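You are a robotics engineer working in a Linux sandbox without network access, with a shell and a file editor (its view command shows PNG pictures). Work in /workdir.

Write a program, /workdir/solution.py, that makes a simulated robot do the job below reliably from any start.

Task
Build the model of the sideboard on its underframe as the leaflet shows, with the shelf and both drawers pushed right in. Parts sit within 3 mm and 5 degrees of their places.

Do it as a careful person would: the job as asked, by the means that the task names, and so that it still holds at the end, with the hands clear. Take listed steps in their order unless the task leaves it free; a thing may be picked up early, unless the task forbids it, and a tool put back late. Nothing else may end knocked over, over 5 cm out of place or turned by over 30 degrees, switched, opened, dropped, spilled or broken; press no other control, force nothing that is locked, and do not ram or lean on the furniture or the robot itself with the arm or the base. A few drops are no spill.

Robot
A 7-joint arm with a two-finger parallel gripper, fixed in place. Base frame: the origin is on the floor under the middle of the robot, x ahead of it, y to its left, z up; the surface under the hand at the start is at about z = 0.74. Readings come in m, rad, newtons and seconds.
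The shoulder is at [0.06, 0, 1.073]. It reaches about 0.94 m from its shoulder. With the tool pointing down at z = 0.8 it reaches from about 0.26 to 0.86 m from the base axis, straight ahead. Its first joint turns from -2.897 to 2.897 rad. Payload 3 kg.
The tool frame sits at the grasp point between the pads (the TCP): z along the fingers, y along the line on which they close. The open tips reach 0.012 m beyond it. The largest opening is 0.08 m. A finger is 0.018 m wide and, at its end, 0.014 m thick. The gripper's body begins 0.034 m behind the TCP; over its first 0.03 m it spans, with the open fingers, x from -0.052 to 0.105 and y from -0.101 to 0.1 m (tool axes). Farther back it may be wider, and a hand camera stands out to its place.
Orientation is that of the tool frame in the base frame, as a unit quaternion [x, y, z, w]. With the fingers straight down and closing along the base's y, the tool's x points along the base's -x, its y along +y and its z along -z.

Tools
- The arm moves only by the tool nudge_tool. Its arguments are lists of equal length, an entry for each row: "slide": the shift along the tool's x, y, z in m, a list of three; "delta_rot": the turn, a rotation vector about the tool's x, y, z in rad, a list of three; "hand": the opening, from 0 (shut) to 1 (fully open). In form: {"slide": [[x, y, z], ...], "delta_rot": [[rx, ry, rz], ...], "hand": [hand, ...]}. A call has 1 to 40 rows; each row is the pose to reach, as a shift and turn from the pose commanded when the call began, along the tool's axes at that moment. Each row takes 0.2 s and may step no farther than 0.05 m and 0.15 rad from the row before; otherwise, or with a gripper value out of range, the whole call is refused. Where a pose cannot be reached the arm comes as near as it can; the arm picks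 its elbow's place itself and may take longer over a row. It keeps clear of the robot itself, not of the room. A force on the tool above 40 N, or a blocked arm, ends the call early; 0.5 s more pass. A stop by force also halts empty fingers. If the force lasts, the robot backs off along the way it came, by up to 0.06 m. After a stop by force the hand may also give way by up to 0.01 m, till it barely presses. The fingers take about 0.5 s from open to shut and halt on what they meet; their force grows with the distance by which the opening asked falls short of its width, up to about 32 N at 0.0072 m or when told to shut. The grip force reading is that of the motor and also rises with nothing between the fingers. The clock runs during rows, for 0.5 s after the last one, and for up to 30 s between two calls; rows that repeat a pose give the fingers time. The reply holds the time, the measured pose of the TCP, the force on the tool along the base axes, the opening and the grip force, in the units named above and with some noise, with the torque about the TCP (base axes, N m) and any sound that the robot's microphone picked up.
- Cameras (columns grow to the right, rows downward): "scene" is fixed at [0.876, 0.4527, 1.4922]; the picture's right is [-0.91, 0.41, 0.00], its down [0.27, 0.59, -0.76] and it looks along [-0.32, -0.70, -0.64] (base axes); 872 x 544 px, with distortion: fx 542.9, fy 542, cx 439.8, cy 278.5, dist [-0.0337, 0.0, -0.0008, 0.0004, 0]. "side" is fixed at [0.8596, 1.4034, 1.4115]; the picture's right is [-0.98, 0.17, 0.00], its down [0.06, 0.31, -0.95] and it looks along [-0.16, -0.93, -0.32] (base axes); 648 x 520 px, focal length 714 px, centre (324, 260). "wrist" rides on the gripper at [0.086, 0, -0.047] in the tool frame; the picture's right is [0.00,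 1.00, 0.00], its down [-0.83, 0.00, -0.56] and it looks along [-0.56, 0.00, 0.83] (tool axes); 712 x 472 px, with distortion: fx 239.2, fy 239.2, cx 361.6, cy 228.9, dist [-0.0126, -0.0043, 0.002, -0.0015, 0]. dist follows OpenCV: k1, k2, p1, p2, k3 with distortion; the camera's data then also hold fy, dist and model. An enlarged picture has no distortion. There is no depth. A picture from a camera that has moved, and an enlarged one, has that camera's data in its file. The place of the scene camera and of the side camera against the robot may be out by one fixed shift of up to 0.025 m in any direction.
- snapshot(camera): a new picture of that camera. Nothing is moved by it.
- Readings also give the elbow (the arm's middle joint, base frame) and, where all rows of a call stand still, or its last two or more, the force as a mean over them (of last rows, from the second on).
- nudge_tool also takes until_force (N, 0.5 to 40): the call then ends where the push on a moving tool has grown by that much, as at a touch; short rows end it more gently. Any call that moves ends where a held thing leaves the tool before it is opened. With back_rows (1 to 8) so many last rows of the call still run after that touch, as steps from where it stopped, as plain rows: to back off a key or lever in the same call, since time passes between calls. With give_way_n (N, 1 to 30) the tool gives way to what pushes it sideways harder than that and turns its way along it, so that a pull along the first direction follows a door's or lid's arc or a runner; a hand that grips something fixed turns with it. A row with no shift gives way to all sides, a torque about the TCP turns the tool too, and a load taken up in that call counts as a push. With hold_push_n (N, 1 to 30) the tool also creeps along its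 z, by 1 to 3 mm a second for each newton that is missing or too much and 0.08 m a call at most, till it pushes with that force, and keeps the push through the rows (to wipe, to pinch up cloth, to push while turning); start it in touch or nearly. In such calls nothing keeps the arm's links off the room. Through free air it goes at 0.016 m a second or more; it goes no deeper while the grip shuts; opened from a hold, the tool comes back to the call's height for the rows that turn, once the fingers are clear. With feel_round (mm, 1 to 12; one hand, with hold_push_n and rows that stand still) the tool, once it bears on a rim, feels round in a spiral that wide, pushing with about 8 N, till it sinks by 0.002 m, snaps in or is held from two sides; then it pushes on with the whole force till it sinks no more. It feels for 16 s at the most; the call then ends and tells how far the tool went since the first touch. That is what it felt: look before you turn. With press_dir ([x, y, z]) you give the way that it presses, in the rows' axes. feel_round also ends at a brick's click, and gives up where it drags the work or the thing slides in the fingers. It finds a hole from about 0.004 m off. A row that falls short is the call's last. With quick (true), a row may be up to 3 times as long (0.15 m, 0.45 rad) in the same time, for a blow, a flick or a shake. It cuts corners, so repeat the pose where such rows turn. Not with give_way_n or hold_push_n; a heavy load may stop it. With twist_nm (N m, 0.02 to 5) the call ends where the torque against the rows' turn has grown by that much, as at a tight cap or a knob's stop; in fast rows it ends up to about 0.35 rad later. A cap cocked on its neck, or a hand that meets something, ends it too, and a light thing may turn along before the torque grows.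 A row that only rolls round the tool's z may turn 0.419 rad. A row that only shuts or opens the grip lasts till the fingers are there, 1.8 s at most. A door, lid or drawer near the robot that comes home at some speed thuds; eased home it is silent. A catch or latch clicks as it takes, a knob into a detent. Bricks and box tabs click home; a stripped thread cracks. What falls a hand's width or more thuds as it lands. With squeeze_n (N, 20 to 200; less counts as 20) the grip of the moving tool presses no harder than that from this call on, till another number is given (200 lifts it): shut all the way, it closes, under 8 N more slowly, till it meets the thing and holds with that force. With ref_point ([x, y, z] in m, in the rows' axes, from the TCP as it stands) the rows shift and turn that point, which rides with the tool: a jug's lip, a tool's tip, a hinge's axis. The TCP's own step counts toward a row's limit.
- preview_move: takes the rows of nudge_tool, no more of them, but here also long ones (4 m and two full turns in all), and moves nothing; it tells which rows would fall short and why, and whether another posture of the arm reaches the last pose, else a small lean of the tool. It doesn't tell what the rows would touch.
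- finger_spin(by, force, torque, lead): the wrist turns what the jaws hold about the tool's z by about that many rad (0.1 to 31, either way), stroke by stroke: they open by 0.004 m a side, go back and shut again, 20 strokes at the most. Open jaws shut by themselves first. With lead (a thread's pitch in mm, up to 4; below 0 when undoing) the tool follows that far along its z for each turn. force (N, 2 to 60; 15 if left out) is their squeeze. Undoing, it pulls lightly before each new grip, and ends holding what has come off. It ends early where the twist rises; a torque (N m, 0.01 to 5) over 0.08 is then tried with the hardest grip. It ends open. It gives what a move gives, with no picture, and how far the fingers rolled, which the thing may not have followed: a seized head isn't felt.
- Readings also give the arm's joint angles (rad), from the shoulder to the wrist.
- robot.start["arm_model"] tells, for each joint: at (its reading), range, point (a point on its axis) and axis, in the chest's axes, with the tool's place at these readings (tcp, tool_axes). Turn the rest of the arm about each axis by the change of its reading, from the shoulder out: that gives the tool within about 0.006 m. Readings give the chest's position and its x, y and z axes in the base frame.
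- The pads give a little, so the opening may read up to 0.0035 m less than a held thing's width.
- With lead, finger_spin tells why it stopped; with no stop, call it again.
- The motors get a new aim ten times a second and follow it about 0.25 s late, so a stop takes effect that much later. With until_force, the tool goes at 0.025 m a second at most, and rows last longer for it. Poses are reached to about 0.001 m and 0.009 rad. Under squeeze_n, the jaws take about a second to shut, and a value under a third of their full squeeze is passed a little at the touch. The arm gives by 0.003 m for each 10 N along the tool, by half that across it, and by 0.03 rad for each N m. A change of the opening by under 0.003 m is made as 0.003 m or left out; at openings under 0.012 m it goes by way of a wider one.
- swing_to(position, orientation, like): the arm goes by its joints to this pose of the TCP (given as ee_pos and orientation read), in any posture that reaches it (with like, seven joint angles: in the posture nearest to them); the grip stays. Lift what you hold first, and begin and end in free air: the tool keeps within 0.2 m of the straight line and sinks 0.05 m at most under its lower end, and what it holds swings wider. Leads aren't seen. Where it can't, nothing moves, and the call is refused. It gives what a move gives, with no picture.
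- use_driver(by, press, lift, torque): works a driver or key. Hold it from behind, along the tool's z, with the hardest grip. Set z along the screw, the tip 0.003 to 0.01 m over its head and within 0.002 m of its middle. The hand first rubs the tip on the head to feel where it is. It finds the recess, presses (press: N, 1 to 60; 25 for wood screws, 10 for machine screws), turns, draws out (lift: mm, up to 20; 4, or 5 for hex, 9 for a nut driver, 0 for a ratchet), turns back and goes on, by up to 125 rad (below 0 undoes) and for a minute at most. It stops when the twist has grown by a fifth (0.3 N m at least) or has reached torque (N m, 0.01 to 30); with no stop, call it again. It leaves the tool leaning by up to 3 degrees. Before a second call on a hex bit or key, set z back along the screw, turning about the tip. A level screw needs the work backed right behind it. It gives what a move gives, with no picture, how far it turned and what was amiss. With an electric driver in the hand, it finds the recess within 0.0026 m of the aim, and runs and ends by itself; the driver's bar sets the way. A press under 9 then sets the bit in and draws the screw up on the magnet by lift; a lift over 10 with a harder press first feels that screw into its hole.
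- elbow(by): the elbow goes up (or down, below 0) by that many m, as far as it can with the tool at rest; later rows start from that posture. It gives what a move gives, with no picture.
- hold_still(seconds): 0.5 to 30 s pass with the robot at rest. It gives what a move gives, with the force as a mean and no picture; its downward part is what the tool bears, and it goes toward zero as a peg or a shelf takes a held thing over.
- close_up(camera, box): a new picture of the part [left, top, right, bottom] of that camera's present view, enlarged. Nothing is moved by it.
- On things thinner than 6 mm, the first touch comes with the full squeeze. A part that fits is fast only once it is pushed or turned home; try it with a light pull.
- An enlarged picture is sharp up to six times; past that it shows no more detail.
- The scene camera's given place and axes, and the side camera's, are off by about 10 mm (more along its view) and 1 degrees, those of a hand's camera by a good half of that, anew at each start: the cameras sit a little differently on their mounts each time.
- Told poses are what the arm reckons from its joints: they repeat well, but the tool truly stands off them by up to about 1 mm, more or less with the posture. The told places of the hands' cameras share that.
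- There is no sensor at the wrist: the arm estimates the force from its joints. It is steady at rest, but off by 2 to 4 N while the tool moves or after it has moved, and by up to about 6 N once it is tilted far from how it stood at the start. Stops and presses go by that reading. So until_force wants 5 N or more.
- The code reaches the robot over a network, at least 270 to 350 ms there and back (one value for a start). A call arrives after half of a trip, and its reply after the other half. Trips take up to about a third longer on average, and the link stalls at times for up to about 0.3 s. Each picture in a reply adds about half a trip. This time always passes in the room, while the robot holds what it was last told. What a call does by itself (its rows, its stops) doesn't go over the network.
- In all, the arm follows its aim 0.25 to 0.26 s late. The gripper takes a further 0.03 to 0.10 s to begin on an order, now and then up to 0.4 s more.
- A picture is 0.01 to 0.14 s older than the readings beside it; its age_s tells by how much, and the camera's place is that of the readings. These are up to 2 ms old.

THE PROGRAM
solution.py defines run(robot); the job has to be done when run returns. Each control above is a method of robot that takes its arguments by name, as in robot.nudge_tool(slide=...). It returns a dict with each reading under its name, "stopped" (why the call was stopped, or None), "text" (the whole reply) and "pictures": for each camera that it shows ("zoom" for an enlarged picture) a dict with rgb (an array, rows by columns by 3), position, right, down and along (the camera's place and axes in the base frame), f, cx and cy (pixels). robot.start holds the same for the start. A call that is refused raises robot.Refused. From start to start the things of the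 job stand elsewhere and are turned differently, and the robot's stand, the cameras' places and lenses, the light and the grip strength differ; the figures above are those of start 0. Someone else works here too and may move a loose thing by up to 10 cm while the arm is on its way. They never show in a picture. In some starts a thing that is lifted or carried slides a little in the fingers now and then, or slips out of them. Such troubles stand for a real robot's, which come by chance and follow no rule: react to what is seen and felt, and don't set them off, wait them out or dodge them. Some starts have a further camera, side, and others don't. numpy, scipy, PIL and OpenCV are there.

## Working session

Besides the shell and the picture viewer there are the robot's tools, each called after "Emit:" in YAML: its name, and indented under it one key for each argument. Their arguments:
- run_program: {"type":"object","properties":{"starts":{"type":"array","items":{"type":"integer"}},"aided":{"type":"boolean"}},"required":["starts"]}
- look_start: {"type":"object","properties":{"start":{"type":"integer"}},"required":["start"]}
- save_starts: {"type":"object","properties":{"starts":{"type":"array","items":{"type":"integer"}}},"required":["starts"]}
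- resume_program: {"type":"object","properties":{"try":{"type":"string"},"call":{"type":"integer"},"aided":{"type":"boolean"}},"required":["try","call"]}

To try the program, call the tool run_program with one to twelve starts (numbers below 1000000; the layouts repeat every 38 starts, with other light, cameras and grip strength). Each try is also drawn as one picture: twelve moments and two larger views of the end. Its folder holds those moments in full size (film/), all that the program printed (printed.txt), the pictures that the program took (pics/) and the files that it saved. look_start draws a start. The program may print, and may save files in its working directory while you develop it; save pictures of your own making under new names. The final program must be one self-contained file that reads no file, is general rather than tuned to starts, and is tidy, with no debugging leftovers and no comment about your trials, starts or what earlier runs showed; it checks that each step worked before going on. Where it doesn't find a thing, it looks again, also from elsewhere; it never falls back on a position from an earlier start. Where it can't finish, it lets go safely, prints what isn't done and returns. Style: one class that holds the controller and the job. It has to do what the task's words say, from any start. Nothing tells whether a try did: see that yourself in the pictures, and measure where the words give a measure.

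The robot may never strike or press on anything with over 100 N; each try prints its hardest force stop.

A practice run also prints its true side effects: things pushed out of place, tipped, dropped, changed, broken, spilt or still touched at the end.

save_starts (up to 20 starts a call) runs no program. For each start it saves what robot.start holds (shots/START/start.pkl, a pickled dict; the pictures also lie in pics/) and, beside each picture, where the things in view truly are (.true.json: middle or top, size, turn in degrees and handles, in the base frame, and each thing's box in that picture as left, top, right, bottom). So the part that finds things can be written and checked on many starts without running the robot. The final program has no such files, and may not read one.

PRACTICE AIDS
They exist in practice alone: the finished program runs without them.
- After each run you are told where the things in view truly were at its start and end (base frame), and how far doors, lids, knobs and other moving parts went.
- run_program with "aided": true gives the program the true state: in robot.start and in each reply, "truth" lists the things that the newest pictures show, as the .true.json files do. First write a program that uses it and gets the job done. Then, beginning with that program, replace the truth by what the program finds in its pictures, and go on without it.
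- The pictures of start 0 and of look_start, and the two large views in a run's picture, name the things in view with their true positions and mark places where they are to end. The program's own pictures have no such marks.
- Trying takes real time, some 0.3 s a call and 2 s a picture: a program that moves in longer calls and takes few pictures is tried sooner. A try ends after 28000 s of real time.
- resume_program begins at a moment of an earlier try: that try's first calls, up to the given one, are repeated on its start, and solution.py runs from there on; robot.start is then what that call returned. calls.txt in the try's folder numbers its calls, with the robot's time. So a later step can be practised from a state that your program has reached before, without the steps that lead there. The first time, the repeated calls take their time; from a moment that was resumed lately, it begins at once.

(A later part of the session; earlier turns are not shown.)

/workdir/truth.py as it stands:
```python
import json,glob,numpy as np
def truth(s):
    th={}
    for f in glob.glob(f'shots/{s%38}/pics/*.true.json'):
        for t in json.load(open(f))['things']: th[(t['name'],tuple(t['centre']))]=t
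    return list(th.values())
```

```bash
cd /workdir && cat src/70_job.py src/90_dev.py; cat x/full.py x/p1.py x/p2.py brief.sh sub.py
```

```text
    # ------------------------------------------------------------ the steps of the leaflet

    def mount(self, kind, seats, grips, put_in):
        """Fetch a part of this kind and put it into one of the seats, anew if it doesn't sit well."""
        parts = [part for part in self.all_of(kind) if part.base is not self.model]
        for _ in range(8):
            def effort(part, grip):
                return self.effort(part.pose @ grip.pose, grip.opening, part)

            part, seat, grip = min(itertools.product(parts, seats, grips), key=lambda option: (
                effort(*option[::2]) + to_polar(option[0].pose)[1] + strain(self.model.pose @ option[1] @ option[2].pose)
                + 0.05 * abs(to_polar(self.model.pose @ option[1] @ option[2].pose)[3])))
            parts = [part]
            log('MOUNT', kind, 'effort %.2f' % effort(part, grip), 'polar', to_polar(part.pose @ grip.pose))  #DEV
            try:
                if effort(part, grip) > 1.2 and part.base is not self.model and part.pose is not part.eased:
                    self.bring_near(part)
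                elif self.take(part, grip):
                    if not self.has_slid() and put_in(part, seat):
                        return
                    if self.held:
                        self.set_down()
            except Lost:
                self.recover(part)
        raise Stuck(f"a {kind} could not be put in")

    def recover(self, part):
        raise Stuck(f"the {part.kind} slipped out of the fingers")

    def fit_board(self, kind, y):
        """The second board of a pair is let go early, since the first is in the fingers' way."""
        top, second = kind == "top board", y < 0
        seats = [at_mm(0, y, 133, yaw) for yaw in (0, 180)] if top else [at_mm(0, y, 36, 180 * second)]
        depth = 4.5 if second else 9

        def put_in(part, seat):
            return (self.lower(self.model, seat, (10.5 if top else 8,), (0, -95 - y, 0), depth + 0.3 if second else 0)
                    and self.sits_well(part, (0.5, 0.5, 2, 10, 10, 4), (0, 0, 6, 0, 40, 0)))
        self.mount(kind, seats, board_grips(depth, 17 if top and not second else 0), put_in)

    def fit_upright(self, kind, x, yaws):
        def put_in(part, seat):
            return (self.lower(self.model, seat, (10.5,), (-11 if x > 0 else 11, 0, 0))
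                    and self.sits_well(part, (0.5, 0.5, 1, 5, 15, 10), (0, 0, 0, 0, 80, 0)))
        self.mount(kind, [at_mm(x, 0, 36.5, yaw) for yaw in yaws], face_grips(kind), put_in)

    def fit_panel(self, kind, x, y, yaws):
        def put_in(part, seat):
            return (self.lower(self.model, seat, (92, 6), (0, -np.sign(y) * 11, 0))
                    and self.sits_well(part, (0.5, 0.7, 1, 5, 15, 6), (0, 0, 0, 0, 130, 0)))
        self.mount(kind, [at_mm(x, y, 41, yaw) for yaw in yaws], face_grips(kind), put_in)

    def level_shelf(self):
        """Rest the shelf's far edge on the table and sink the hand, so that the shelf swings up in the fingers."""
        spot = self.free_spot(0.11) @ at_mm(0, 30, 0)
        pivot, hand = inv(self.hold)[:3, 3], (spot @ tool_at(0, 0, 0, 90))[:3, :3]

        def shelf_at(slope):
            return spot @ pose(turn=(-slope, 0, 0)) @ at_mm(0, 0, 2.5) @ SHELF_LEVEL

        slopes = np.linspace(np.arcsin(-self.hold[2, 2]), np.radians(17), 16)
        rows = [pose(apply(shelf_at(slope), pivot), hand) for slope in slopes]
        self.travel(shifted(rows[0], UP * 0.03))
        self.line(shifted(rows[0], UP * 2 * MM), 5 * MM, until_force=8)
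        self.send(rows + rows[-1:], free=False)
        self.hold = inv(self.tool()) @ shelf_at(slopes[-1])
        self.line(shifted(self.aim, UP * 0.05), 0.012)
        self.measure_hold(self.look())

    def shove(self, view, point):
        """How far the model has been pushed back or tipped at this point of it."""
        fit = self.measure([view], self.model, np.array([1 * MM, 4 * MM, 1 * MM, 0.03, 0.002, 0.02]), (0, 5 * MM, 0, 0.04, 0, 0), whole=True)
        return apply(inv(self.model.pose) @ fit.pose, point)[1] - point[1]

    def slide_in(self, seat):
        """Slide the part in the hand into its bay as far as the hand can go, and let go."""
        def before(way, x=0.0, z=0.0):
            return self.carrying(self.model.pose @ shifted(seat, (x, -way, z)))

        for x, z in TAPS[:9]:
            x, z = 0.7 * z, 0.7 * x + 0.3 * MM
            self.sight(self.model, seat, (0, -BAY_DEPTH - 0.02, 0)) if not (x or z - 0.3 * MM) else None
            self.line(before(BAY_DEPTH + 7 * MM, x, z))
            view = self.look()
            self.measure_hold(view)
            self.locate(view, self.model)
            self.steady(before(BAY_DEPTH + 3 * MM, x, z))
            self.line(before(BAY_DEPTH - 4 * MM, x, z), 2 * MM, free=False)
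            view, hold = self.look(), self.hold
            self.measure_hold(view)
            shove = self.shove(view, seat[:3, 3] * (1, 0, 1) - (0, 0.045, 0))
            log('     SLIDE at %.1f %.1f shove %.1f held %.1f' % (x / MM, z / MM, shove / MM, apart(SHAPES[self.held.kind], hold, self.hold) / MM))  #DEV
            self.ext(apply(self.model.pose, seat[:3, 3] * (1, 0, 1) - (0, 0.045, 0)), 0.1)  #DEV
            if shove < 1.5 * MM and apart(SHAPES[self.held.kind], hold, self.hold) < 2 * MM:
                break
        else:
            self.line(before(BAY_DEPTH + 0.025))
            return False
        others, fingers = self.solids(), hand_boxes(WIDEST)
        way = next((way for way in np.arange(20, 60) * MM if clearance([(before(way), fingers)], others) > 2.5 * MM), 0.06)
        log('     way %.1f' % (way / MM))  #DEV
        self.line(before(way, x, z), 4 * MM, free=False, until_force=10)
        self.let_go(self.model, seat, self.model.pose[:3, :3] @ (0, -0.02, 0.04))
        return True

    def push_home(self, part, point):
        """Push a part right in with the tips of the shut fingers, at this point of it (mm)."""
        spot = apply(part.seat, np.array(point) * MM)
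        along = np.abs(part.seat[1, :3])

        def before(way):
            return self.model.pose @ flat(*spot - (0, way, 0)) @ tool_at(0, 0, 0, 90, -30) @ at_mm(9, 0, -12)

        def way_left():
            view = self.look()
            self.locate(view, self.model)
            part.pose = self.measure([view], part, np.r_[0.5 * MM + 4 * MM * along, 0.01, 0.01, 0.01], np.r_[6 * MM * along, 0, 0, 0]).pose
            log('     WAY %s' % pv(inv(self.model.pose) @ part.pose @ inv(part.seat)))  #DEV
            return (part.seat - inv(self.model.pose) @ part.pose)[1, 3]

        self.opening = 0
        left = (part.seat - inv(self.model.pose) @ part.pose)[1, 3]
        self.line(shifted(before(left + 0.015), UP * 0.04))
        left = way_left()
        for beyond in (1.2, 2.2, 3.2):
            self.line(before(left + 0.012))
            self.line(before(-beyond * MM), 3 * MM, free=False, until_force=12)
            self.ext(apply(self.model.pose, spot), 0.1)  #DEV
            part.pose = self.model.pose @ part.seat
            self.line(shifted(before(0.04), UP * 0.02))
            left = way_left()
            if abs(left) < 1.3 * MM:
                part.pose = self.model.pose @ part.seat
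                return True
        raise Stuck(f"the {part.kind} doesn't go right in")

    def fit_shelf(self):
        def put_in(part, seat):
            self.level_shelf()
            self.ck('shelf level')  #DEV
            return self.slide_in(seat) and self.push_home(part, (0.7, 0, 80.5))
        self.mount("shelf", [at_mm(BAYS[2], 36.15, 89.2) @ SHELF_LEVEL], SHELF_GRIPS, put_in)

    def fit_drawer(self, z):
        def put_in(part, seat):
            return self.slide_in(seat) and self.push_home(part, (0, -50, 19.35))
        self.mount("drawer", [at_mm(BAYS[2], -3.85, z)], DRAWER_GRIPS, put_in)

    def steps(self):
        """The leaflet's steps in their order: a name, a method and its arguments."""
        sides = (("back", 22.5), ("front", -22.5))
        return ([(f"{side} bottom board", self.fit_board, "bottom board", y) for side, y in sides]
                + [("grooved upright", self.fit_upright, "grooved upright", STATIONS[k], [yaw]) for k, yaw in ((2, 180), (3, 0))]
                + [("upright", self.fit_upright, "upright", STATIONS[k], (0, 180)) for k in (1, 0, 4)]
                + [("back panel", self.fit_panel, f"{size} panel", x, 38.65, (90, -90))
                   for size, x in zip(("wide", "narrow", "narrow", "wide"), BAYS)]
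                + [("door", self.fit_panel, "door", x, -38.65, [90]) for x in BAYS[::3]]
                + [(f"{side} top board", self.fit_board, "top board", y) for side, y in sides]
                + [("shelf", self.fit_shelf), ("lower drawer", self.fit_drawer, 47), ("upper drawer", self.fit_drawer, 91.7)])

    def build(self):
        steps = self.steps()
        try:
            if self.model is None:  #DEV
                self.survey(); self.ck('surveyed')  #DEV
            while self.done < len(steps):
                name, method, *arguments = steps[self.done]
                log('STEP', self.done, name)  #DEV
                method(*arguments)
                self.done += 1
                self.ck('done %d' % self.done)  #DEV
            print("The sideboard is built.")
        except (Stuck, self.robot.Refused) as trouble:
            print(f"Stopped: {trouble}. Not done: {', '.join(step[0] for step in steps[self.done:])}.")
import pickle, time, traceback, os
np.set_printoptions(suppress=True, precision=2, linewidth=200)
LOG = open('log.txt', 'w')
def log(*a):
    print(*a, file=LOG, flush=True)
def pv(a):
    return '[%s | %s]' % (' '.join('%.2f' % v for v in a[:3, 3] * 1e3), ' '.join('%.1f' % v for v in rotvec(a) * 1e3))
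class Spy:
    def __init__(s, robot, n): s.r = robot; s.n = n; s.start = robot.start; s.Refused = robot.Refused
    def __getattr__(s, name):
        def call(**kw):
            r = getattr(s.r, name)(**kw); s.n += 1
            return r
        return call
def overlay(v, items, name):
    im = np.ascontiguousarray(v.image[..., ::-1].clip(0, 255).astype(np.uint8))
    for pts, col in items:
        for u in project(v, pts):
            if abs(u).max() < 1e4: cv2.circle(im, tuple((u * 16).astype(int)), 10, col, -1, cv2.LINE_AA, 4)
    cv2.imwrite(name, im, [cv2.IMWRITE_JPEG_QUALITY, 90])
_fit = fit_pose
def fit_pose(views, shape, where, others, spread, expected=None):
    r = _fit(views, shape, where, others, spread, expected)
    if len(views) == 1 and r.count and hasattr(views[0], 'marks'):
        views[0].marks.append((apply(r.pose, shape.points[r.detail[0][0][1]]), [(0, 255, 0), (255, 0, 255), (0, 255, 255), (255, 255, 0)][len(views[0].marks) % 4]))
    return r
class Dev(Sideboard):
    last = None; resumed = False
    def flush(s):
        if s.last is not None and s.last.marks: overlay(s.last, s.last.marks, 'fit%04d.jpg' % s.last.n)
    def look(s, points=None):
        s.flush(); v = super().look(points); v.marks = []; v.n = s.robot.n; s.last = v
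        log('%4d look f%.0f off %s' % (s.robot.n, v.fx, pv(inv(s.tool()) @ v.tool)))
        return v
    def send(s, rows, free=True, **o):
        g = rows[-1]; r = super().send(rows, free, **o); p = s.reply
        rel = pv(inv(s.model.pose) @ s.tool() @ s.hold) if s.held and norm((s.tool() - s.model.pose)[:2, 3]) < 0.25 else ''
        e = s.tool(); F = p.get('mean force', p['force'])
        log('%4d t%.0f send n%d %s err %s F%s q%s w%.1f %s %s' % (s.robot.n, p['time'], len(rows), o or '', pv(pose(e[:3, 3] - g[:3, 3], e[:3, :3] @ g[:3, :3].T)), list(F), ','.join('%.1f' % v for v in p['joint angles']), p['gripper_width'] * 1e3, rel, p['stopped'] or ('' if r else 'MISS')))
        extra = [k for k in p if k not in KEYS]
        if extra: log('      ', {k: p[k] for k in extra})
        return r
    def measure(s, views, thing, *a, **k):
        r = super().measure(views, thing, *a, **k)
        log('     measure %s%s sup %.2f n%d d %s doubt %s' % (thing.kind, '+' if k.get('whole') or (len(a) > 2 and a[2]) else '', r.support, r.count, pv(inv(thing.pose) @ r.pose), r.doubt * 1e3))
        return r
    def measure_hold(s, view, *a, **k):
        h = s.hold; r = super().measure_hold(view, *a, **k)
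        log('     hold sup %.2f n%d d(tool) %s doubt %s' % (r.support, r.count, pv(s.hold @ inv(h)), r.doubt * 1e3))
        return r
    def ck(s, label=''):
        d = {k: v for k, v in vars(s).items() if k not in ('robot', 'last')}
        d['reply'] = {k: v for k, v in s.reply.items() if k != 'pictures'}
        d['lens'] = SimpleNamespace(**{**vars(s.lens), 'image': np.zeros((472, 712, 1), np.uint8)})
        pickle.dump(d, open('ck%04d.pkl' % s.robot.n, 'wb')); log('CK', s.robot.n, label, 'real %.0f' % (time.time() - T0))
    def ext(s, P, size, cam='scene'):
        pic = s.fixed.get(cam)
        if pic is None: return
        d = np.array(P) - pic['position']; z = d @ pic['along']; u = pic['f'] * d @ pic['right'] / z + pic['cx']; v = pic['f'] * d @ pic['down'] / z + pic['cy']; w = pic['f'] * size / z
        try: s.robot.close_up(camera=cam, box=[int(max(0, u - w)), int(max(0, v - w * .62)), int(min(u + w, 2 * pic['cx'] - 20)), int(min(v + w * .62, 2 * pic['cy'] - 20))])
        except s.robot.Refused as e: log('ext refused', e)
KEYS = {'stops so far', 'stopped', 'text', 'time', 'ee_pos', 'orientation', 'force', 'torque', 'gripper_width', 'finger_force', 'joint angles', 'elbow', 'chest position', 'chest axes', 'pictures', 'mean force', 'truth', "joints allow a turn about the tool's z of"}
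T0 = time.time()
def run(robot):
    if robot.start['time'] > 1:
        import glob
        cks = [(f, pickle.load(open(f, 'rb'))) for f in sorted(glob.glob('/workdir/runs/*/ck*.pkl'), reverse=True)]
        f, d = min(cks, key=lambda c: norm(np.subtract(c[1]['reply']['ee_pos'], robot.start['ee_pos'])) + 1e-4 * abs(c[1]['reply']['time'] - robot.start['time']))
        log('resumed', f)
        job = Dev.__new__(Dev); vars(job).update(d); job.robot = Spy(robot, int(f[-8:-4])); job.resumed = True
    else:
        job = Dev(Spy(robot, 0)); job.fixed = {k: {a: b for a, b in p.items() if a != 'rgb'} for k, p in robot.start['pictures'].items()}
    try:
        main(job)
    except Exception:
        log(traceback.format_exc()); print(traceback.format_exc()[-600:])
    job.flush(); log('END real %.0f' % (time.time() - T0))
def main(s):
    s.build()
    s.ext(s.model.pose[:3,3]+[0,0,0.08],0.22)
def probe(s):
    s.survey(); s.ck('surveyed')
    for k in range(22):
        kind=['grooved upright','door'][k%2]
        parts=[p for p in s.things if p.base is s.all_of(['upright rack','panel rack'][k%2])[0] and p.kind!='shelf']
        if not parts: continue
        part=min(parts,key=lambda p:p.seat[0,3]); grip=min(face_grips(part.kind),key=lambda g:s.effort(part.pose@g.pose,g.opening,part))
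        log('CYCLE',k,part.kind)
        try:
            if not s.take(part,grip): continue
            if not s.has_slid():
                s.sight(s.model,at_mm(0,0,36.5,np.degrees(yaw_of(inv(s.model.pose)@part.pose))),(0,0,0.06))
            log('SLID',s.has_slid())
            s.set_down()
        except Lost:
            s.things=[t for t in s.things if t is not part]; s.held=None; s.look(); s.line(within_reach(shifted(s.aim,UP*0.05)))
def main(s):
    if s.fixed['scene']['position'][1]>0.4 and 0: pass
    D=pickle.load(open('/workdir/layouts.pkl','rb')); k=min(D,key=lambda k:norm(D[k][0]-s.fixed['scene']['position'])); log('layout',k)
    if k in (1,6): return probe(s)
    s.build()
    s.ext(s.model.pose[:3,3]+[0,0,0.08],0.22)
def main(s):
    s.reply=s.robot.start; s.aim=s.tool(); s.aim_doubt=1; log(s.reply['joint angles'], s.reply['elbow'], to_polar(s.aim))
    s.line(shifted(s.aim,UP*0.1))
    s.reply=s.robot.elbow(by=0.3); log('elbow', s.reply['joint angles'], s.reply['elbow'], s.reply['time'], s.reply['text'][-300:])
    s.aim=s.tool(); s.aim_doubt=1
    for b,r,h,tw in ((-0.5,0.45,1.05,0),(-1.5,0.7,1.0,1.5),(-1.0,0.45,0.95,3.6),(-1.0,0.45,0.95,0),(-1.0,0.40,0.85,-2.0),(-0.5,0.7,1.0,0)):
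        s.travel(from_polar(b,r,h,tw)); log(s.reply['elbow'])
    G=from_polar(-0.5,0.5,1.05,0)
    for k in range(2):
        s.reply=s.robot.swing_to(position=(G[:3,3]-s.offset).tolist(),orientation=Rotation.from_matrix(G[:3,:3]).as_quat().tolist(),like=[-0.5,0,0,2,0,1,-0.8]); log('swing', s.reply['joint angles'], s.reply['time'], pv(inv(G)@s.tool()), s.reply['text'][-300:])
#!/bin/bash
# brief.sh runs/019_start0 [from-step]
grep -E "STEP|TAP|LEFT|SITS|MOUNT|MISS|END|SLID|WAY| way|LOST|CYCLE|NOTE" $1/log.txt | cut -c1-130 | sed -e 's/^ *//; s/ *polar \[.*\]//' | paste -sd'~' | sed -e 's/~STEP/\nSTEP/g; s/~CYCLE/\nCYCLE/g' | sed -E 's/TAP [a-z ]*rim/T/g; s/ at 0.0 0.0 left//g; s/MOUNT [a-z ]*effort/e/g; s/SITS [a-z ]*off/off/g; s/\.0 / /g' | tail -n +$((${2:-0}+1)) | cut -c1-${3:-500}
def sub(f, a, b):
    f='/workdir/src/'+f; s=open(f).read(); assert s.count(a)==1, (f, a, s.count(a)); open(f,'w').write(s.replace(a,b))
```

```bash
cd /workdir && cat src/30_vision.py src/35_find.py; cat dev.py
```

```text
# ---------------------------------------------------------------- pictures

EDGE_CONTRAST = 0.07
PIXEL_NOISE = 1.0


def project(view, points):
    """Pixels of base-frame points; points behind the camera land far outside."""
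    local = (points - view.pose[:3, 3]) @ view.pose[:3, :3]
    depth = np.maximum(local[..., 2], 1e-3)
    x, y = local[..., 0] / depth, local[..., 1] / depth
    r2 = x * x + y * y
    k1, k2, p1, p2 = view.dist[:4]
    gain = np.where(r2 < 3.6, 1 + k1 * r2 + k2 * r2 * r2, 50.0)
    u = x * gain + 2 * p1 * x * y + p2 * (r2 + 2 * x * x)
    v = y * gain + p1 * (r2 + 2 * y * y) + 2 * p2 * x * y
    return np.stack([view.fx * u + view.cx, view.fy * v + view.cy], -1)


def in_picture(view, pixels, margin=3):
    rows, cols = view.image.shape[:2]
    return ((pixels[..., 0] > margin) & (pixels[..., 0] < cols - 1 - margin)
            & (pixels[..., 1] > margin) & (pixels[..., 1] < rows - 1 - margin))


def sample(image, pixels):
    grid = pixels.reshape(len(pixels), -1, 2).astype(np.float32)
    values = cv2.remap(image, grid, None, cv2.INTER_LINEAR, borderMode=cv2.BORDER_REPLICATE)
    return values.reshape(pixels.shape[:-1] + image.shape[2:])


def hidden(eye, points, solids, margin=0.0):
    """Which points do the solids, pairs of pose and boxes, hide from the eye?"""
    result = np.zeros(len(points), bool)
    for where, boxes in solids:
        origin = (eye - where[:3, 3]) @ where[:3, :3]
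        rays = (points - eye) @ where[:3, :3]
        rays[np.abs(rays) < 1e-9] = 1e-9
        grown = boxes + np.array([[-margin], [margin]])
        hull = np.array([[grown[:, 0].min(0), grown[:, 1].max(0)]])
        chosen = np.flatnonzero(~result)
        for group in (hull, grown):
            t = (group[None] - origin) / rays[chosen, None, None]
            enter, leave = t.min(2).max(2), t.max(2).min(2)
            chosen = chosen[((enter < leave) & (enter < 1) & (leave > 0)).any(1)]
        result[chosen] = True
    return result


def visible_edges(view, shape, where, others):
    """The edge points of a shape that this view shows."""
    points = apply(where, shape.points)
    index = np.flatnonzero(in_picture(view, project(view, points)))
    eye = view.pose[:3, 3]
    lifted = apply(where, shape.points[index] + 0.1 * MM * shape.outward[index])
    index = index[~hidden(eye, lifted, placed(shape, where))]
    index = index[~hidden(eye, points[index], view.hand)]
    return index[~hidden(eye, points[index], others, -0.2 * MM)]


def edge_profiles(view, shape, where, index, reach, taps):
    """Edge strength across each edge point, and how its pixel offset follows the pose.

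    The pose changes by a shift and a turn along the shape's own axes.
    """
    points, along = shape.points[index], shape.along[index]
    probes = np.stack([points, points + MM * along] + [points + MM * e for e in np.eye(3)])
    pixels = project(view, apply(where, probes))
    tangent = pixels[1] - pixels[0]
    normal = tangent[:, ::-1] * (1, -1) / (norm(tangent)[:, None] + 1e-9)
    slope = np.einsum("knj,nj->nk", pixels[2:] - pixels[0], normal) / MM
    jacobian = np.hstack([slope, np.cross(points, slope)])
    step = np.maximum(reach(jacobian) / taps, 0.6)
    across = np.arange(-taps - 2, taps + 3)[None, None, :, None] * (step[:, None] * normal)[:, None, None]
    lengthwise = np.linspace(-0.8, 0.8, 5)[None, :, None, None] * tangent[:, None, None]
    colour = sample(view.image, pixels[0][:, None, None] + lengthwise + across).mean(1)
    level = cv2.blur(colour.mean(2), (7, 1))[:, 1:-1]
    strength = norm(colour[:, 2:] - colour[:, :-2]) / (level + 25)
    strength *= (norm(tangent) > 0.35 * norm(slope) * MM)[:, None]
    return strength, jacobian, step


def edge_peaks(strength):
    """Clearness (0 to 1) and exact place of each peak of the profiles."""
    left, mid, right = strength[:, :-2], strength[:, 1:-1], strength[:, 2:]
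    peak = (mid > left) & (mid >= right)
    clear = peak * mid ** 2 / (mid ** 2 + EDGE_CONTRAST ** 2)
    place = np.where(peak, 0.5 * (right - left) / np.maximum(2 * mid - left - right, 1e-9), 0)
    return clear, place + np.arange(mid.shape[1]) - mid.shape[1] // 2


def search_pose(views, shape, where, others, ranges, cells=6):
    """The pose on a grid of the given half ranges whose edges the pictures support best."""
    ranges = np.asarray(ranges, float)
    axes = [np.linspace(-r, r, 2 * cells + 1) if r else [0.0] for r in ranges]
    grid = np.array(list(itertools.product(*axes)))
    score = np.zeros(len(grid))
    taps = 4 * cells
    for view in views:
        index = visible_edges(view, shape, where, others)
        index = index[::1 + len(index) // 400]
        if not len(index):
            continue
        strength, jacobian, step = edge_profiles(view, shape, where, index, lambda j: np.abs(j) @ ranges, taps)
        clear = edge_peaks(strength)[0].astype(np.float32)
        clear = cv2.GaussianBlur(cv2.dilate(clear, np.ones((1, 3))), (5, 1), 1.0)
        place = np.rint((jacobian / step[:, None]) @ grid.T).astype(int) + taps
        score += shape.weight[index] @ np.take_along_axis(clear, np.clip(place, 0, 2 * taps), 1)
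    score *= 1 - 0.01 * ((grid / np.maximum(ranges, 1e-9)) ** 2).sum(1)
    best = grid[np.argmax(score)]
    return where @ pose(best[:3], best[3:])


def fit_pose(views, shape, where, others, spread, expected=None):
    """Refine a pose till the shape's edges lie on those in the pictures.

    spread is how far each freedom is likely to be from the expected pose. The result tells
    the pose, the share of edges that were met and the uncertainty left in each freedom.
    """
    spread = np.maximum(spread, 1e-7)
    expected = where if expected is None else expected
    seen = [(view, visible_edges(view, shape, where, others)) for view in views]
    seen = [(view, index) for view, index in seen if len(index)]
    result = SimpleNamespace(pose=where, support=0.0, count=0, doubt=spread)
    if not seen:
        return result
    weight = np.concatenate([shape.weight[index] for _, index in seen])
    for width in (3.0, 2.0, 1.3, 1.0):
        parts = [edge_profiles(view, shape, where, index, lambda j: np.full(len(j), 7.0), 7) for view, index in seen]
        strength, jacobian, _ = (np.concatenate(p) for p in zip(*parts))
        clear, place = edge_peaks(strength)
        off = inv(expected) @ where
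        off = np.r_[off[:3, 3], rotvec(off)]
        change = np.zeros(6)
        rows = np.arange(len(clear))
        for _ in range(4):
            miss = place - (jacobian @ change)[:, None]
            trust = clear * np.exp(-0.5 * (miss / width) ** 2)
            pick = trust.argmax(1)
            trust = trust[rows, pick] * weight / PIXEL_NOISE ** 2
            normal = (jacobian.T * trust) @ jacobian + np.diag(spread ** -2.0)
            change = np.linalg.solve(normal, jacobian.T @ (trust * place[rows, pick]) - off / spread ** 2)
        where = where @ pose(change[:3], change[3:])
    met = clear[rows, pick] * (np.abs(miss[rows, pick]) < 1.2)
    result.pose, result.count = where, len(met)
    result.support = float(met @ weight / weight.sum())
    result.doubt = np.sqrt(np.diag(np.linalg.inv(normal)))
    result.detail = (seen, place[rows, pick], jacobian, trust)  #DEV
    return result

def make_view(picture, opening, correction):
    """A picture of the wrist camera, with the tool's pose and what the hand hides."""
    axes = np.stack([picture["right"], picture["down"], picture["along"]], 1)
    told = pose(picture["position"], Rotation.from_matrix(axes).as_matrix())
    tool = told @ inv(CAMERA_MOUNT)
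    return SimpleNamespace(image=cv2.GaussianBlur(picture["rgb"].astype(np.float32), (0, 0), 0.6),
                           told=told, pose=told @ correction, tool=tool, hand=[(tool, hand_boxes(opening)[:7])],
                           fx=picture["f"], fy=picture.get("fy", picture["f"]), cx=picture["cx"], cy=picture["cy"],
                           dist=np.array(picture.get("dist", np.zeros(5)), float))


def rays_of(view, pixels):
    """Directions in the camera's frame, one unit deep, of these pixels."""
    matrix = np.array([[view.fx, 0, view.cx], [0, view.fy, view.cy], [0, 0, 1]])
    plane = cv2.undistortPointsIter(np.asarray(pixels, float).reshape(-1, 1, 2), matrix, view.dist, None, None, (3, 30, 1e-9))
    return np.c_[plane[:, 0], np.ones(len(plane))]


def level_grid(middle, reach, cell, height):
    """A square of points at one height; the first index runs along x, the second along y."""
    ticks = np.arange(-reach, reach, cell)
    return np.stack(np.meshgrid(middle[0] + ticks, middle[1] + ticks, [height], indexing="ij"), -1)[:, :, 0].astype(np.float32)


def top_view(view, grid):
    """The picture as if all that it shows lay on the grid, and where that is in sight."""
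    rows, cols = view.image.shape[:2]
    coarse = np.stack(np.meshgrid(np.arange(4, cols, 8), np.arange(4, rows, 8)), -1)
    covered = hidden(view.pose[:3, 3], apply(view.pose, 0.2 * rays_of(view, coarse)), view.hand, 2 * MM)
    covered = cv2.resize(covered.reshape(coarse.shape[:2]).astype(np.float32), (cols, rows))
    pixels = project(view, grid).astype(np.float32)
    return sample(view.image, pixels), in_picture(view, pixels) & (sample(covered, pixels) < 0.1)


def brightness(views, points, others):
    """The mean brightness of each row of points, over the views that show them all."""
    found = []
    for view in views:
        pixels = project(view, points)
        if in_picture(view, pixels).all() and not hidden(view.pose[:3, 3], points.reshape(-1, 3), view.hand + others).any():
            found.append(sample(view.image, pixels).mean((1, 2)) / norm(points[0, 0] - view.pose[:3, 3]) ** 4)
    return np.sum(found, 0) if found else np.ones(len(points))


def blueness(colour):
    return np.log((colour[..., 2] + 12) / (colour[..., 0] + 12))


def match_specks(views, middle, height, search):
    """Marks on the table top that several views show: their number, the view's and the pixel."""
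    cell, half = 1.25 * MM, 12
    grid = level_grid(middle, 0.55, cell, height)
    steps = int(search / cell)
    tops = [top_view(view, grid) for view in views]
    table = np.percentile(np.concatenate([blueness(image)[seen][::50] for image, seen in tops]), 85)
    maps = []
    for view, (image, seen) in zip(views, tops):
        bare = (blueness(cv2.blur(image, (5, 5))) > table - 0.3).astype(np.uint8)
        bare = cv2.morphologyEx(bare, cv2.MORPH_CLOSE, np.ones((7, 7)))
        bare &= seen & (norm(grid[..., :2] - view.pose[:2, 3]) < 1.1 * (view.pose[2, 3] - height))
        grey = np.log(image.mean(-1) + 10)
        maps.append((cv2.GaussianBlur(grey, (0, 0), 1) - cv2.GaussianBlur(grey, (0, 0), 4), cv2.erode(bare, np.ones((2 * half + 3,) * 2))))
    border = half + steps + 1
    unused = np.pad(np.ones(np.array(grid.shape[:2]) - 2 * border, np.uint8), border)
    found, number = [], 0
    for marks, bare in maps:
        corners = cv2.goodFeaturesToTrack(marks, 70, 0.05, 14, mask=bare & unused, blockSize=9)
        for j, i in ([] if corners is None else corners[:, 0].astype(int)):
            unused[i - half:i + half, j - half:j + half] = 0
            patch = marks[i - half:i + half + 1, j - half:j + half + 1]
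            sightings = []
            for index, (other, other_bare) in enumerate(maps):
                if other_bare[i, j]:
                    window = other[i - half - steps:i + half + steps + 1, j - half - steps:j + half + steps + 1]
                    peak = best_match(cv2.matchTemplate(window, patch, cv2.TM_CCOEFF_NORMED))
                    if peak is not None:
                        sightings.append((number, index, *project(views[index], grid[i, j] + np.r_[peak - steps, 0] * cell)))
            if len(sightings) > 1:
                found, number = found + sightings, number + 1
    return np.array(found).reshape(-1, 4)


def best_match(scores):
    """Row and column of a clear, round peak, to a fraction of a cell."""
    _, top, _, (j, i) = cv2.minMaxLoc(scores)
    if top < 0.72 or not (0 < i < len(scores) - 1 and 0 < j < len(scores) - 1):
        return None
    s = scores[i - 1:i + 2, j - 1:j + 2]
    mixed = (s[0, 0] + s[2, 2] - s[0, 2] - s[2, 0]) / 4
    curve = np.array([[s[0, 1] - 2 * top + s[2, 1], mixed], [mixed, s[1, 0] - 2 * top + s[1, 2]]])
    if np.linalg.eigvalsh(curve)[1] > -0.03:
        return None
    return (i, j) - np.linalg.solve(curve, [(s[2, 1] - s[0, 1]) / 2, (s[1, 2] - s[1, 0]) / 2])


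def calibrate(views, middle):
    """How the wrist camera sits on its mount, the table's height and the number of marks that agree.

    The answer is the one with which all views put each mark of the table top at the same place.
    """
    values = np.r_[np.zeros(6), TABLE_HEIGHT]
    told = np.array([view.told for view in views])
    agreeing = 0
    for search in (28 * MM, 6 * MM, 3 * MM):
        found = match_specks(views, middle, values[6], search)
        if len(found) < 30:
            break
        mark, index = found[:, :2].T.astype(int)
        rays = rays_of(views[0], found[:, 2:])

        def misses(trial):
            cameras = (told @ pose(trial[:3], trial[3:6]))[index]
            way = np.einsum("nij,nj->ni", cameras[:, :3, :3], rays)
            above = cameras[:, 2, 3:] - trial[6]
            spots = cameras[:, :2, 3] - way[:, :2] * above / way[:, 2:]
            means = np.stack([np.bincount(mark, column) for column in spots.T], 1) / np.bincount(mark)[:, None]
            return np.r_[((spots - means[mark]) * 0.3 / above).ravel(), np.full(60, trial[6] - TABLE_HEIGHT)] / MM

        for scale in (search / MM / 6, 0.4):
            values = least_squares(misses, values, loss="cauchy", f_scale=scale, x_scale=MM).x
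        agreeing = int((np.abs(misses(values)[:2 * len(mark)]) < 0.5).sum() // 2)
        for view in views:
            view.pose = view.told @ pose(values[:3], values[3:6])
    return pose(values[:3], values[3:6]), values[6], agreeing


def level_edges(views, grid):
    """The edges that the views agree on at the grid's height, as complex numbers of twice their angle."""
    total, count = np.zeros(grid.shape[:2], np.complex64), np.full(grid.shape[:2], 0.6, np.float32)
    for view in views:
        image, seen = top_view(view, grid)
        along_x, along_y = cv2.Sobel(image, -1, 0, 1) / 4, cv2.Sobel(image, -1, 1, 0) / 4
        edges = ((along_x + 1j * along_y) ** 2).sum(-1)
        faint = (2 * EDGE_CONTRAST * (cv2.blur(image.mean(-1), (5, 5)) + 25)) ** 2
        weight = seen / (1 + (norm(grid - view.pose[:3, 3]) / 0.6) ** 4)
        total += weight * edges / (np.abs(edges) + faint)
        count += weight
    return gaussian_filter(total / count, 0.8)


def likely_poses(views, shape, base, levels, middle, reach, turn, count=10):
    """Poses that differ from base by a shift and a turn on the table and suit the edges at these levels."""
    points, along = apply(base, shape.points) - [*base[:2, 3], 0], shape.along @ base[:3, :3].T
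    radius = norm(points[:, :2]).max()
    cell = max(2 * MM, radius / 70)
    layers = []
    for level in levels:
        grid = level_grid(middle, (fft.next_fast_len(int(2 * (reach + radius) / cell)) - 0.5) * cell / 2, cell, level)
        chosen = (np.abs(points[:, 2] - level) < 4 * MM) & (np.abs(along[:, 2]) < 0.9)
        layers.append((fft.fft2(level_edges(views, grid)), points[chosen, 0] + 1j * points[chosen, 1],
                       -np.exp(2j * np.arctan2(along[chosen, 1], along[chosen, 0]))))
    best, best_yaw = np.full(grid.shape[:2], -np.inf), np.zeros(grid.shape[:2])
    for yaw in np.arange(0, turn, min(2.5 * cell / radius, 0.08)):
        spectrum = 0
        for edges, spots, angles in layers:
            pattern = np.zeros(edges.shape, np.complex64)
            cells = spots * np.exp(1j * yaw) / cell
            np.add.at(pattern, (np.rint(cells.real).astype(int), np.rint(cells.imag).astype(int)), angles * np.exp(2j * yaw))
            spectrum = spectrum + edges * fft.fft2(pattern).conj()
        score = fft.ifft2(spectrum).real
        best_yaw[score > best] = yaw
        best = np.maximum(best, score)
    best[norm(grid[..., :2] - middle[:2]) > reach] = -np.inf
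    poses = []
    for _ in range(count):
        peak = np.unravel_index(best.argmax(), best.shape)
        poses.append(flat(*grid[peak][:2], 0, best_yaw[peak]) @ shifted(base, [*-base[:2, 3], 0]))
        best[norm(grid[..., :2] - grid[peak][:2]) < radius / 6] = -np.inf
    return poses


import pickle,sys,glob,time,json
exec(compile(''.join(open(f).read() for f in sorted(glob.glob('/workdir/src/[0-8]*.py'))),'src','exec'))
log=print
from mont import mont
from truth import truth
np.set_printoptions(suppress=True,precision=2,linewidth=200)
def surveys():
    return {int(f.split('start')[1].split('/')[0]):f for f in sorted(glob.glob('runs/00[89]*/survey.pkl'))}
def middle(s):
    sc=pickle.load(open(f'shots/{s%38}/start.pkl','rb'))['pictures']['scene']; q=sc['position']+sc['along']*(0.74-sc['position'][2])/sc['along'][2]
    return from_polar(np.arctan2(q[1],q[0]-.06),0.45,0)[:3,3]
def draw(v,items,scale=1,col=(0,255,0)):
    im=cv2.resize(v.image[...,::-1].clip(0,255).astype(np.uint8),None,fx=scale,fy=scale,interpolation=cv2.INTER_CUBIC)
    for sh,w,oth in items:
        for u in project(v,apply(w,sh.points[visible_edges(v,sh,w,oth)])):
            cv2.circle(im,tuple((((u+0.5)*scale-0.5)*16).astype(int)),12,col,-1,cv2.LINE_AA,4)
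    return im
def load_pics(run):
    out=[]
    for f in sorted(glob.glob(f'runs/{run}/pics/*.json')):
        if 'true' in f: continue
        d=json.load(open(f)); d['file']=f[:-5]+'.png'; out.append(d)
    return out
def get_pic(d):
    p={k:(np.array(v) if isinstance(v,list) else v) for k,v in d.items()}; p['rgb']=cv2.imread(d['file'])[...,::-1]; return p
def job_at(f):
    j=Sideboard.__new__(Sideboard); vars(j).update(pickle.load(open(f,'rb'))); return j
def pv(a):
    return '[%s | %s]' % (' '.join('%.2f' % v for v in a[:3, 3] * 1e3), ' '.join('%.1f' % v for v in rotvec(a) * 1e3))
```

```bash
cd /workdir && ls runs runs/019_start0 | head -120 | paste -sd' '; ls v | paste -sd' ' | cut -c1-1500; ./brief.sh runs/019_start0 0 260
```

```text
runs: 003_start2 004_start1 005_start1 006_start1 007_start1 008_start0 008_start13 008_start2 008_start33 009_start1 009_start15 009_start19 009_start21 009_start24 009_start29 009_start31 009_start35 009_start6 009_start9 010_start0 010_start1 011_start0 011_start1 011_start2 011_start6 012_start0 013_start1 014_start1 015_start1 016_start1 017_start0 017_start10 017_start29 018_start0 018_start1 018_start2 018_start6 019_start0 019_start1 019_start2 019_start6 020_start6  runs/019_start0: calls.txt ck0019.pkl ck0037.pkl ck0056.pkl ck0074.pkl ck0091.pkl ck0108.pkl ck0143.pkl ck0181.pkl ck0202.pkl ck0224.pkl ck0246.pkl ck0267.pkl ck0287.pkl ck0328.pkl ck0347.pkl ck0374.pkl ck0386.pkl ck0404.pkl film film.png fit0021.jpg fit0026.jpg fit0028.jpg fit0034.jpg fit0037.jpg fit0040.jpg fit0045.jpg fit0047.jpg fit0053.jpg fit0056.jpg fit0058.jpg fit0063.jpg fit0065.jpg fit0074.jpg fit0076.jpg fit0081.jpg fit0083.jpg fit0091.jpg fit0093.jpg fit0098.jpg fit0100.jpg fit0108.jpg fit0111.jpg fit0116.jpg fit0119.jpg fit0128.jpg fit0133.jpg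 fit0135.jpg fit0143.jpg fit0146.jpg fit0151.jpg fit0153.jpg fit0166.jpg fit0171.jpg fit0173.jpg fit0181.jpg fit0183.jpg fit0188.jpg fit0191.jpg fit0202.jpg fit0205.jpg fit0210.jpg fit0213.jpg fit0224.jpg fit0227.jpg fit0232.jpg fit0235.jpg fit0246.jpg fit0249.jpg fit0254.jpg fit0256.jpg fit0267.jpg fit0269.jpg fit0274.jpg
a.png b.png c.png l1 l2 o0 things0.pkl things1.pkl things13.pkl things15.pkl things19.pkl things2.pkl things21.pkl things24.pkl things29.pkl things31.pkl things33.pkl things35.pkl things6.pkl things9.pkl top0.png top1.png top13.png top15.png top19.png top2.png top21.png top24.png top29.png top31.png top33.png top35.png top6.png top9.png
STEP 0 back bottom board~e 0.05~T 8 -3.0~LEFT 0.7~off 0.1 sup 0.92
STEP 1 front bottom board~e 0.07~T 8 -3.0~LEFT -0.1~off 1.8 sup 0.92
STEP 2 grooved upright~e 0.50~T 10.5 -2.9~LEFT 0.2~off 0.4 sup 0.83
STEP 3 grooved upright~e 0.50~T 10.5 -3.1~LEFT 0.2~off 0.4 sup 0.82
STEP 4 upright~e 0.50~T 10.5 -2.7~LEFT 0.2~off 0.3 sup 0.76
STEP 5 upright~e 2.59~T 22 -3.6~LEFT -0.1~e 0.04~T 10.5 -2.6~LEFT -0.3~off 0.8 sup 0.78
STEP 6 upright~e 4.99~T 22 -2.6~LEFT 0.3~e 0.04~T 10.5 -2.9~LEFT 0.6~off 0.8 sup 0.78
STEP 7 back panel~e 0.12~T 92 -2.6~T 6 -3.0~LEFT 0.4~off 0.9 sup 0.98
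STEP 8 back panel~e 0.13~T 92 -3.2~T 6 -2.9~LEFT 0.0~off 0.8 sup 0.95
STEP 9 back panel~e 0.13~T 92 -2.4~T 6 -2.7~LEFT 0.4~off 0.6 sup 0.99
STEP 10 back panel~e 0.05~T 92 -3.2~T 6 -3.4~LEFT -0.1~off 0.3 sup 0.82
STEP 11 door~e 0.13~T 92 -2.6~T 6 -3.0~LEFT 0.5~off 0.4 sup 0.95
STEP 12 door~e 0.04~T 92 -2.8~T 6 -3.1~LEFT 0.3~off 3.9 sup 0.96~e 0.09~T 92 -2.7~T 6 -2.8~LEFT 0.4~off 0.7 sup 0.88
STEP 13 back top board~e 0.03~T 10.5 -3.0~LEFT 0.5~off 0.7 sup 0.88
STEP 14 front top board~e 0.02~T 10.5 -2.4~LEFT 1.7~T 10.5 -2.5~LEFT 0.7~off 0.9 sup 0.82
STEP 15 shelf~e 0.09~SLIDE at 0 0.3 shove 0.2 held 0.1~way 33.0~WAY [1.51 -35.71 -0.61 | 2.8 -15.4 8.5]~WAY [0.05 0.26 -0.14 | 0.6 -1 -0.4]
STEP 16 lower drawer~e 10.42~e 0.03~SLIDE at 0 0.3 shove 0.4 held 0.2~way 54.0~WAY [0.01 -55.22 0.37 | -8.3 -3.2 -7.0]~WAY [0.07 -7.07 0.55 | -2.9 3 4.2]~WAY [0.98 0.66 0.32 | -8.8 -1.9 15.9]~WAY [0.65 6.48 -0.36 | 0.3 -3.9 8.8]~END real 1719
```

View /workdir/start0/pics/000_scene.png

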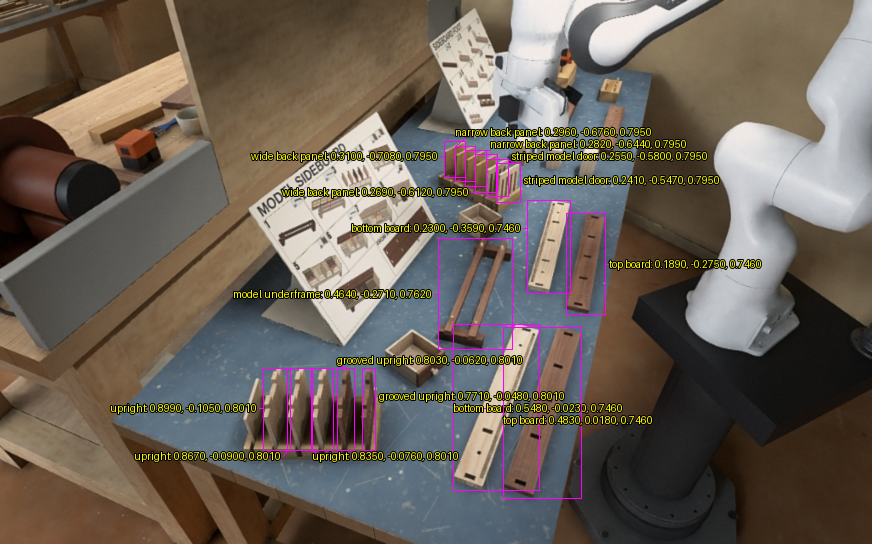

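```bash
cd /workdir && ls v/l1 v/l2 v/o0 | head -40; ls runs/019_start0/film; tail -60 runs/019_start0/log.txt | cut -c1-220
```

```text
v/l1
v/l2
v/o0
00_0s.png
01_25s.png
02_95s.png
03_121s.png
04_155s.png
05_196s.png
06_283s.png
07_356s.png
08_444s.png
09_549s.png
10_754s.png
11_878s.png
 416 t816 send n6  err [-0.37 0.40 0.15 | 0.7 2.1 5.0] F[2.3, 0.1, 1.4] T[-0.01, 0.18, -0.23] w80.1  
MOUNT drawer effort 0.03 polar [ 0.01  0.52  0.77  0.   -0.   -0.14]
 417 t819 send n10  err [-0.36 -0.30 -0.37 | 1.4 -2.6 1.4] F[1.8, 0.8, 2.0] T[-0.23, 0.03, -0.1] w80.1  
 418 look f239 off [0.10 0.13 -0.04 | 1.3 -0.8 -2.0]
     measure drawer sup 0.84 n273 d [0.04 0.31 -0.35 | 2.3 -0.6 1.3] doubt [0.08 0.17 0.14 1.58 1.83 2.28]
 419 t821 send n4  err [-0.27 -0.24 -0.17 | 2.0 -0.2 0.1] F[1.4, 0.8, 1.3] T[-0.2, 0.1, -0.29] w80.1  
 420 t824 send n8 {'until_force': 9} err [-0.87 -0.14 0.01 | 2.0 -0.2 0.1] F[2.4, -1.1, 2.5] T[0.18, 0.14, -0.09] w80.1  
 421 t826 send n1  err [-0.83 -0.33 0.01 | -0.1 -0.2 -0.1] F[2.46, -1.01, 2.73] T[0.15, 0.15, -0.07] w69.4  
 422 t828 send n6  err [-0.13 -0.13 -0.59 | -0.1 -0.2 -0.1] F[3.0, 0.7, 0.2] T[-0.26, 0.11, -0.16] w69.4  
 423 look f239 off [0.14 0.22 0.05 | -0.8 0.2 -1.7]
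     kept 0.77 [-0.35 0.29 -0.55 | -0.7 9.1 0.7]
     hold sup 0.77 n210 d(tool) [-0.35 0.29 -0.55 | -0.7 9.1 0.7] doubt [0.09 0.1  0.05 0.96 0.6  1.31]
 424 t836 send n23  err [-0.29 -0.49 -0.10 | -0.1 -4.7 1.9] F[1.7, 0.3, 1.3] T[-0.02, 0.01, -0.28] w69.4 [39.40 -104.53 47.02 | 3.6 3.0 1.9] 
 425 look f239 off [-0.22 -0.03 -0.21 | 0.2 -0.7 -2.0]
     kept 0.71 [0.04 0.06 0.21 | 1.5 2.0 0.4]
     hold sup 0.71 n219 d(tool) [0.04 0.06 0.21 | 1.5 2.0 0.4] doubt [0.09 0.09 0.05 0.97 0.62 1.28]
     measure underframe sup 0.67 n474 d [-0.10 -1.18 -0.03 | 1.6 -1.1 0.0] doubt [0.08 0.15 0.09 1.54 0.54 1.16]
 426 t838 send n2  err [0.46 0.56 0.45 | 0.9 0.7 1.1] F[2.6, -0.2, 0.8] T[-0.17, 0.13, -0.29] w69.4 [38.23 -91.80 47.71 | -1.2 0.2 1.1] 
 427 look f239 off [0.28 0.14 -0.07 | -0.9 -2.0 -1.5]
     kept 0.68 [-0.05 0.01 0.02 | 1.0 0.2 0.5]
     hold sup 0.68 n219 d(tool) [-0.05 0.01 0.02 | 1.0 0.2 0.5] doubt [0.09 0.09 0.05 0.99 0.62 1.28]
     measure underframe sup 0.75 n530 d [0.02 -0.04 -0.37 | 1.7 0.6 1.2] doubt [0.07 0.12 0.08 1.49 0.5  0.95]
 428 t840 send n2  err [0.52 -0.18 -0.35 | 1.0 3.2 -0.8] F[1.1, -0.8, 0.8] T[0.0, -0.08, -0.22] w69.4 [38.87 -87.34 46.85 | -3.1 -1.3 -0.8] 
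 429 t842 send n5  err [0.31 -0.32 0.51 | 1.0 3.2 -0.8] F[0.4, 0.2, 1.7] T[-0.11, 0.02, -0.21] w69.4 [39.11 -80.41 47.71 | -3.1 -1.3 -0.8] 
 430 look f239 off [-0.02 0.06 0.29 | -1.4 -1.9 -1.6]
     kept 0.74 [0.03 -0.00 0.06 | -1.9 0.3 1.5]
     hold sup 0.74 n219 d(tool) [0.03 -0.00 0.06 | -1.9 0.3 1.5] doubt [0.09 0.08 0.05 0.96 0.6  1.27]
     measure underframe+ sup 0.74 n562 d [-0.13 1.06 0.34 | 13.5 -0.4 0.0] doubt [0.06 0.14 0.1  2.26 0.47 0.82]
     SLIDE at 0.0 0.3 shove 0.4 held 0.2
     way 54.0
 432 t846 send n7 {'until_force': 10} err [0.23 0.13 -0.17 | 2.8 2.1 -2.0] F[0.8, 0.0, 2.2] T[-0.14, 0.04, -0.1] w69.4 [38.79 -57.88 47.02 | -3.4 0.8 -2.0] 
 433 t848 send n1  err [0.23 0.13 -0.07 | 2.8 2.1 -2.0] F[0.79, 0.1, 2.64] T[-0.16, 0.03, -0.08] w80.1 [38.79 -57.88 47.12 | -3.4 0.8 -2.0] 
 434 t849 send n4  err [0.28 0.19 -0.16 | 2.8 2.1 -2.0] F[2.0, -0.3, 1.8] T[0.04, -0.07, -0.25] w80.1  
 435 t853 send n4  err [0.08 -0.38 0.03 | -0.8 0.7 -1.1] F[0.9, -1.1, 2.6] T[0.07, -0.06, -0.14] w0.0  
 436 look f239 off [-0.41 0.04 0.13 | -1.0 -0.8 -2.0]
     measure underframe sup 0.71 n1180 d [-0.10 0.86 0.75 | -1.4 0.9 1.1] doubt [0.05 0.11 0.05 1.07 0.31 0.63]
     measure drawer sup 0.21 n174 d [0.04 -1.08 0.50 | -4.9 -4.0 -5.0] doubt [0.25 0.53 0.32 7.52 5.77 6.4 ]
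     WAY [0.01 -55.22 0.37 | -8.3 -3.2 -7.0]
 437 t856 send n3  err [0.74 0.01 0.41 | -2.4 0.2 -2.3] F[0.8, -1.1, 2.7] T[0.13, -0.05, -0.15] w0.0  
 438 t861 send n24 {'until_force': 12} err [-1.02 0.27 1.45 | -1.7 2.0 -2.4] F[-1.2, 2.2, 5.2] T[-0.07, -0.04, -0.26] w0.0  
 440 t863 send n4  err [0.26 0.25 0.31 | -2.4 0.2 -2.3] F[1.7, -1.0, 1.5] T[0.1, -0.07, -0.21] w0.0  
 441 look f239 off [-0.24 0.10 0.15 | -1.4 -0.8 -2.3]
     measure underframe sup 0.38 n1148 d [1.68 2.66 -0.02 | 0.5 7.6 -22.1] doubt [0.07 0.14 0.06 1.34 0.4  0.86]
     measure drawer sup 0.31 n136 d [0.22 -6.77 0.45 | -2.9 3.0 4.2] doubt [0.29 0.58 0.26 6.43 4.66 7.6 ]
     WAY [0.07 -7.07 0.55 | -2.9 3.0 4.2]
 442 t866 send n3  err [0.43 0.27 -0.07 | -2.4 0.2 -2.3] F[1.9, 0.3, 2.1] T[-0.11, 0.01, -0.22] w0.0  
 443 t868 send n8 {'until_force': 12} err [0.21 0.12 0.06 | -2.4 0.2 -2.3] F[1.8, -0.4, 3.6] T[-0.08, 0.13, -0.11] w0.0  
 445 t870 send n4  err [-0.05 0.45 -0.09 | -2.4 0.2 -2.3] F[1.7, -1.2, 1.6] T[0.05, -0.15, -0.07] w0.0  
 446 look f239 off [-0.46 0.09 0.04 | -1.5 -0.8 -2.2]
     measure underframe sup 0.39 n1170 d [0.65 5.06 0.47 | -0.9 3.2 -10.7] doubt [0.08 0.14 0.06 1.32 0.42 0.88]
     measure drawer sup 0.31 n127 d [0.94 1.69 0.42 | -8.8 -1.9 15.9] doubt [0.31 0.72 0.32 7.8  5.14 8.19]
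     WAY [0.98 0.66 0.32 | -8.8 -1.9 15.9]
 447 t872 send n3  err [0.21 -0.53 -0.00 | -2.4 0.2 -2.3] F[2.1, -1.0, 4.4] T[0.19, 0.11, -0.08] w0.0  
 448 t874 send n6 {'until_force': 12} err [0.15 -0.04 0.35 | -2.4 0.2 -2.3] F[0.1, -2.6, 2.5] T[0.26, -0.11, -0.03] w0.0  
 450 t877 send n4  err [0.25 -0.36 0.11 | -2.4 0.2 -2.3] F[2.3, -1.0, 1.5] T[0.11, -0.05, -0.15] w0.0  
 451 look f239 off [-0.09 0.08 0.06 | -1.3 -0.8 -2.2]
     measure underframe sup 0.37 n1164 d [0.21 4.89 0.26 | -2.2 3.6 -14.2] doubt [0.08 0.14 0.06 1.35 0.42 0.89]
     measure drawer sup 0.29 n124 d [0.50 6.81 -0.20 | 0.3 -3.9 8.8] doubt [0.31 0.76 0.32 7.97 5.17 8.13]
     WAY [0.65 6.48 -0.36 | 0.3 -3.9 8.8]
END real 1719
```

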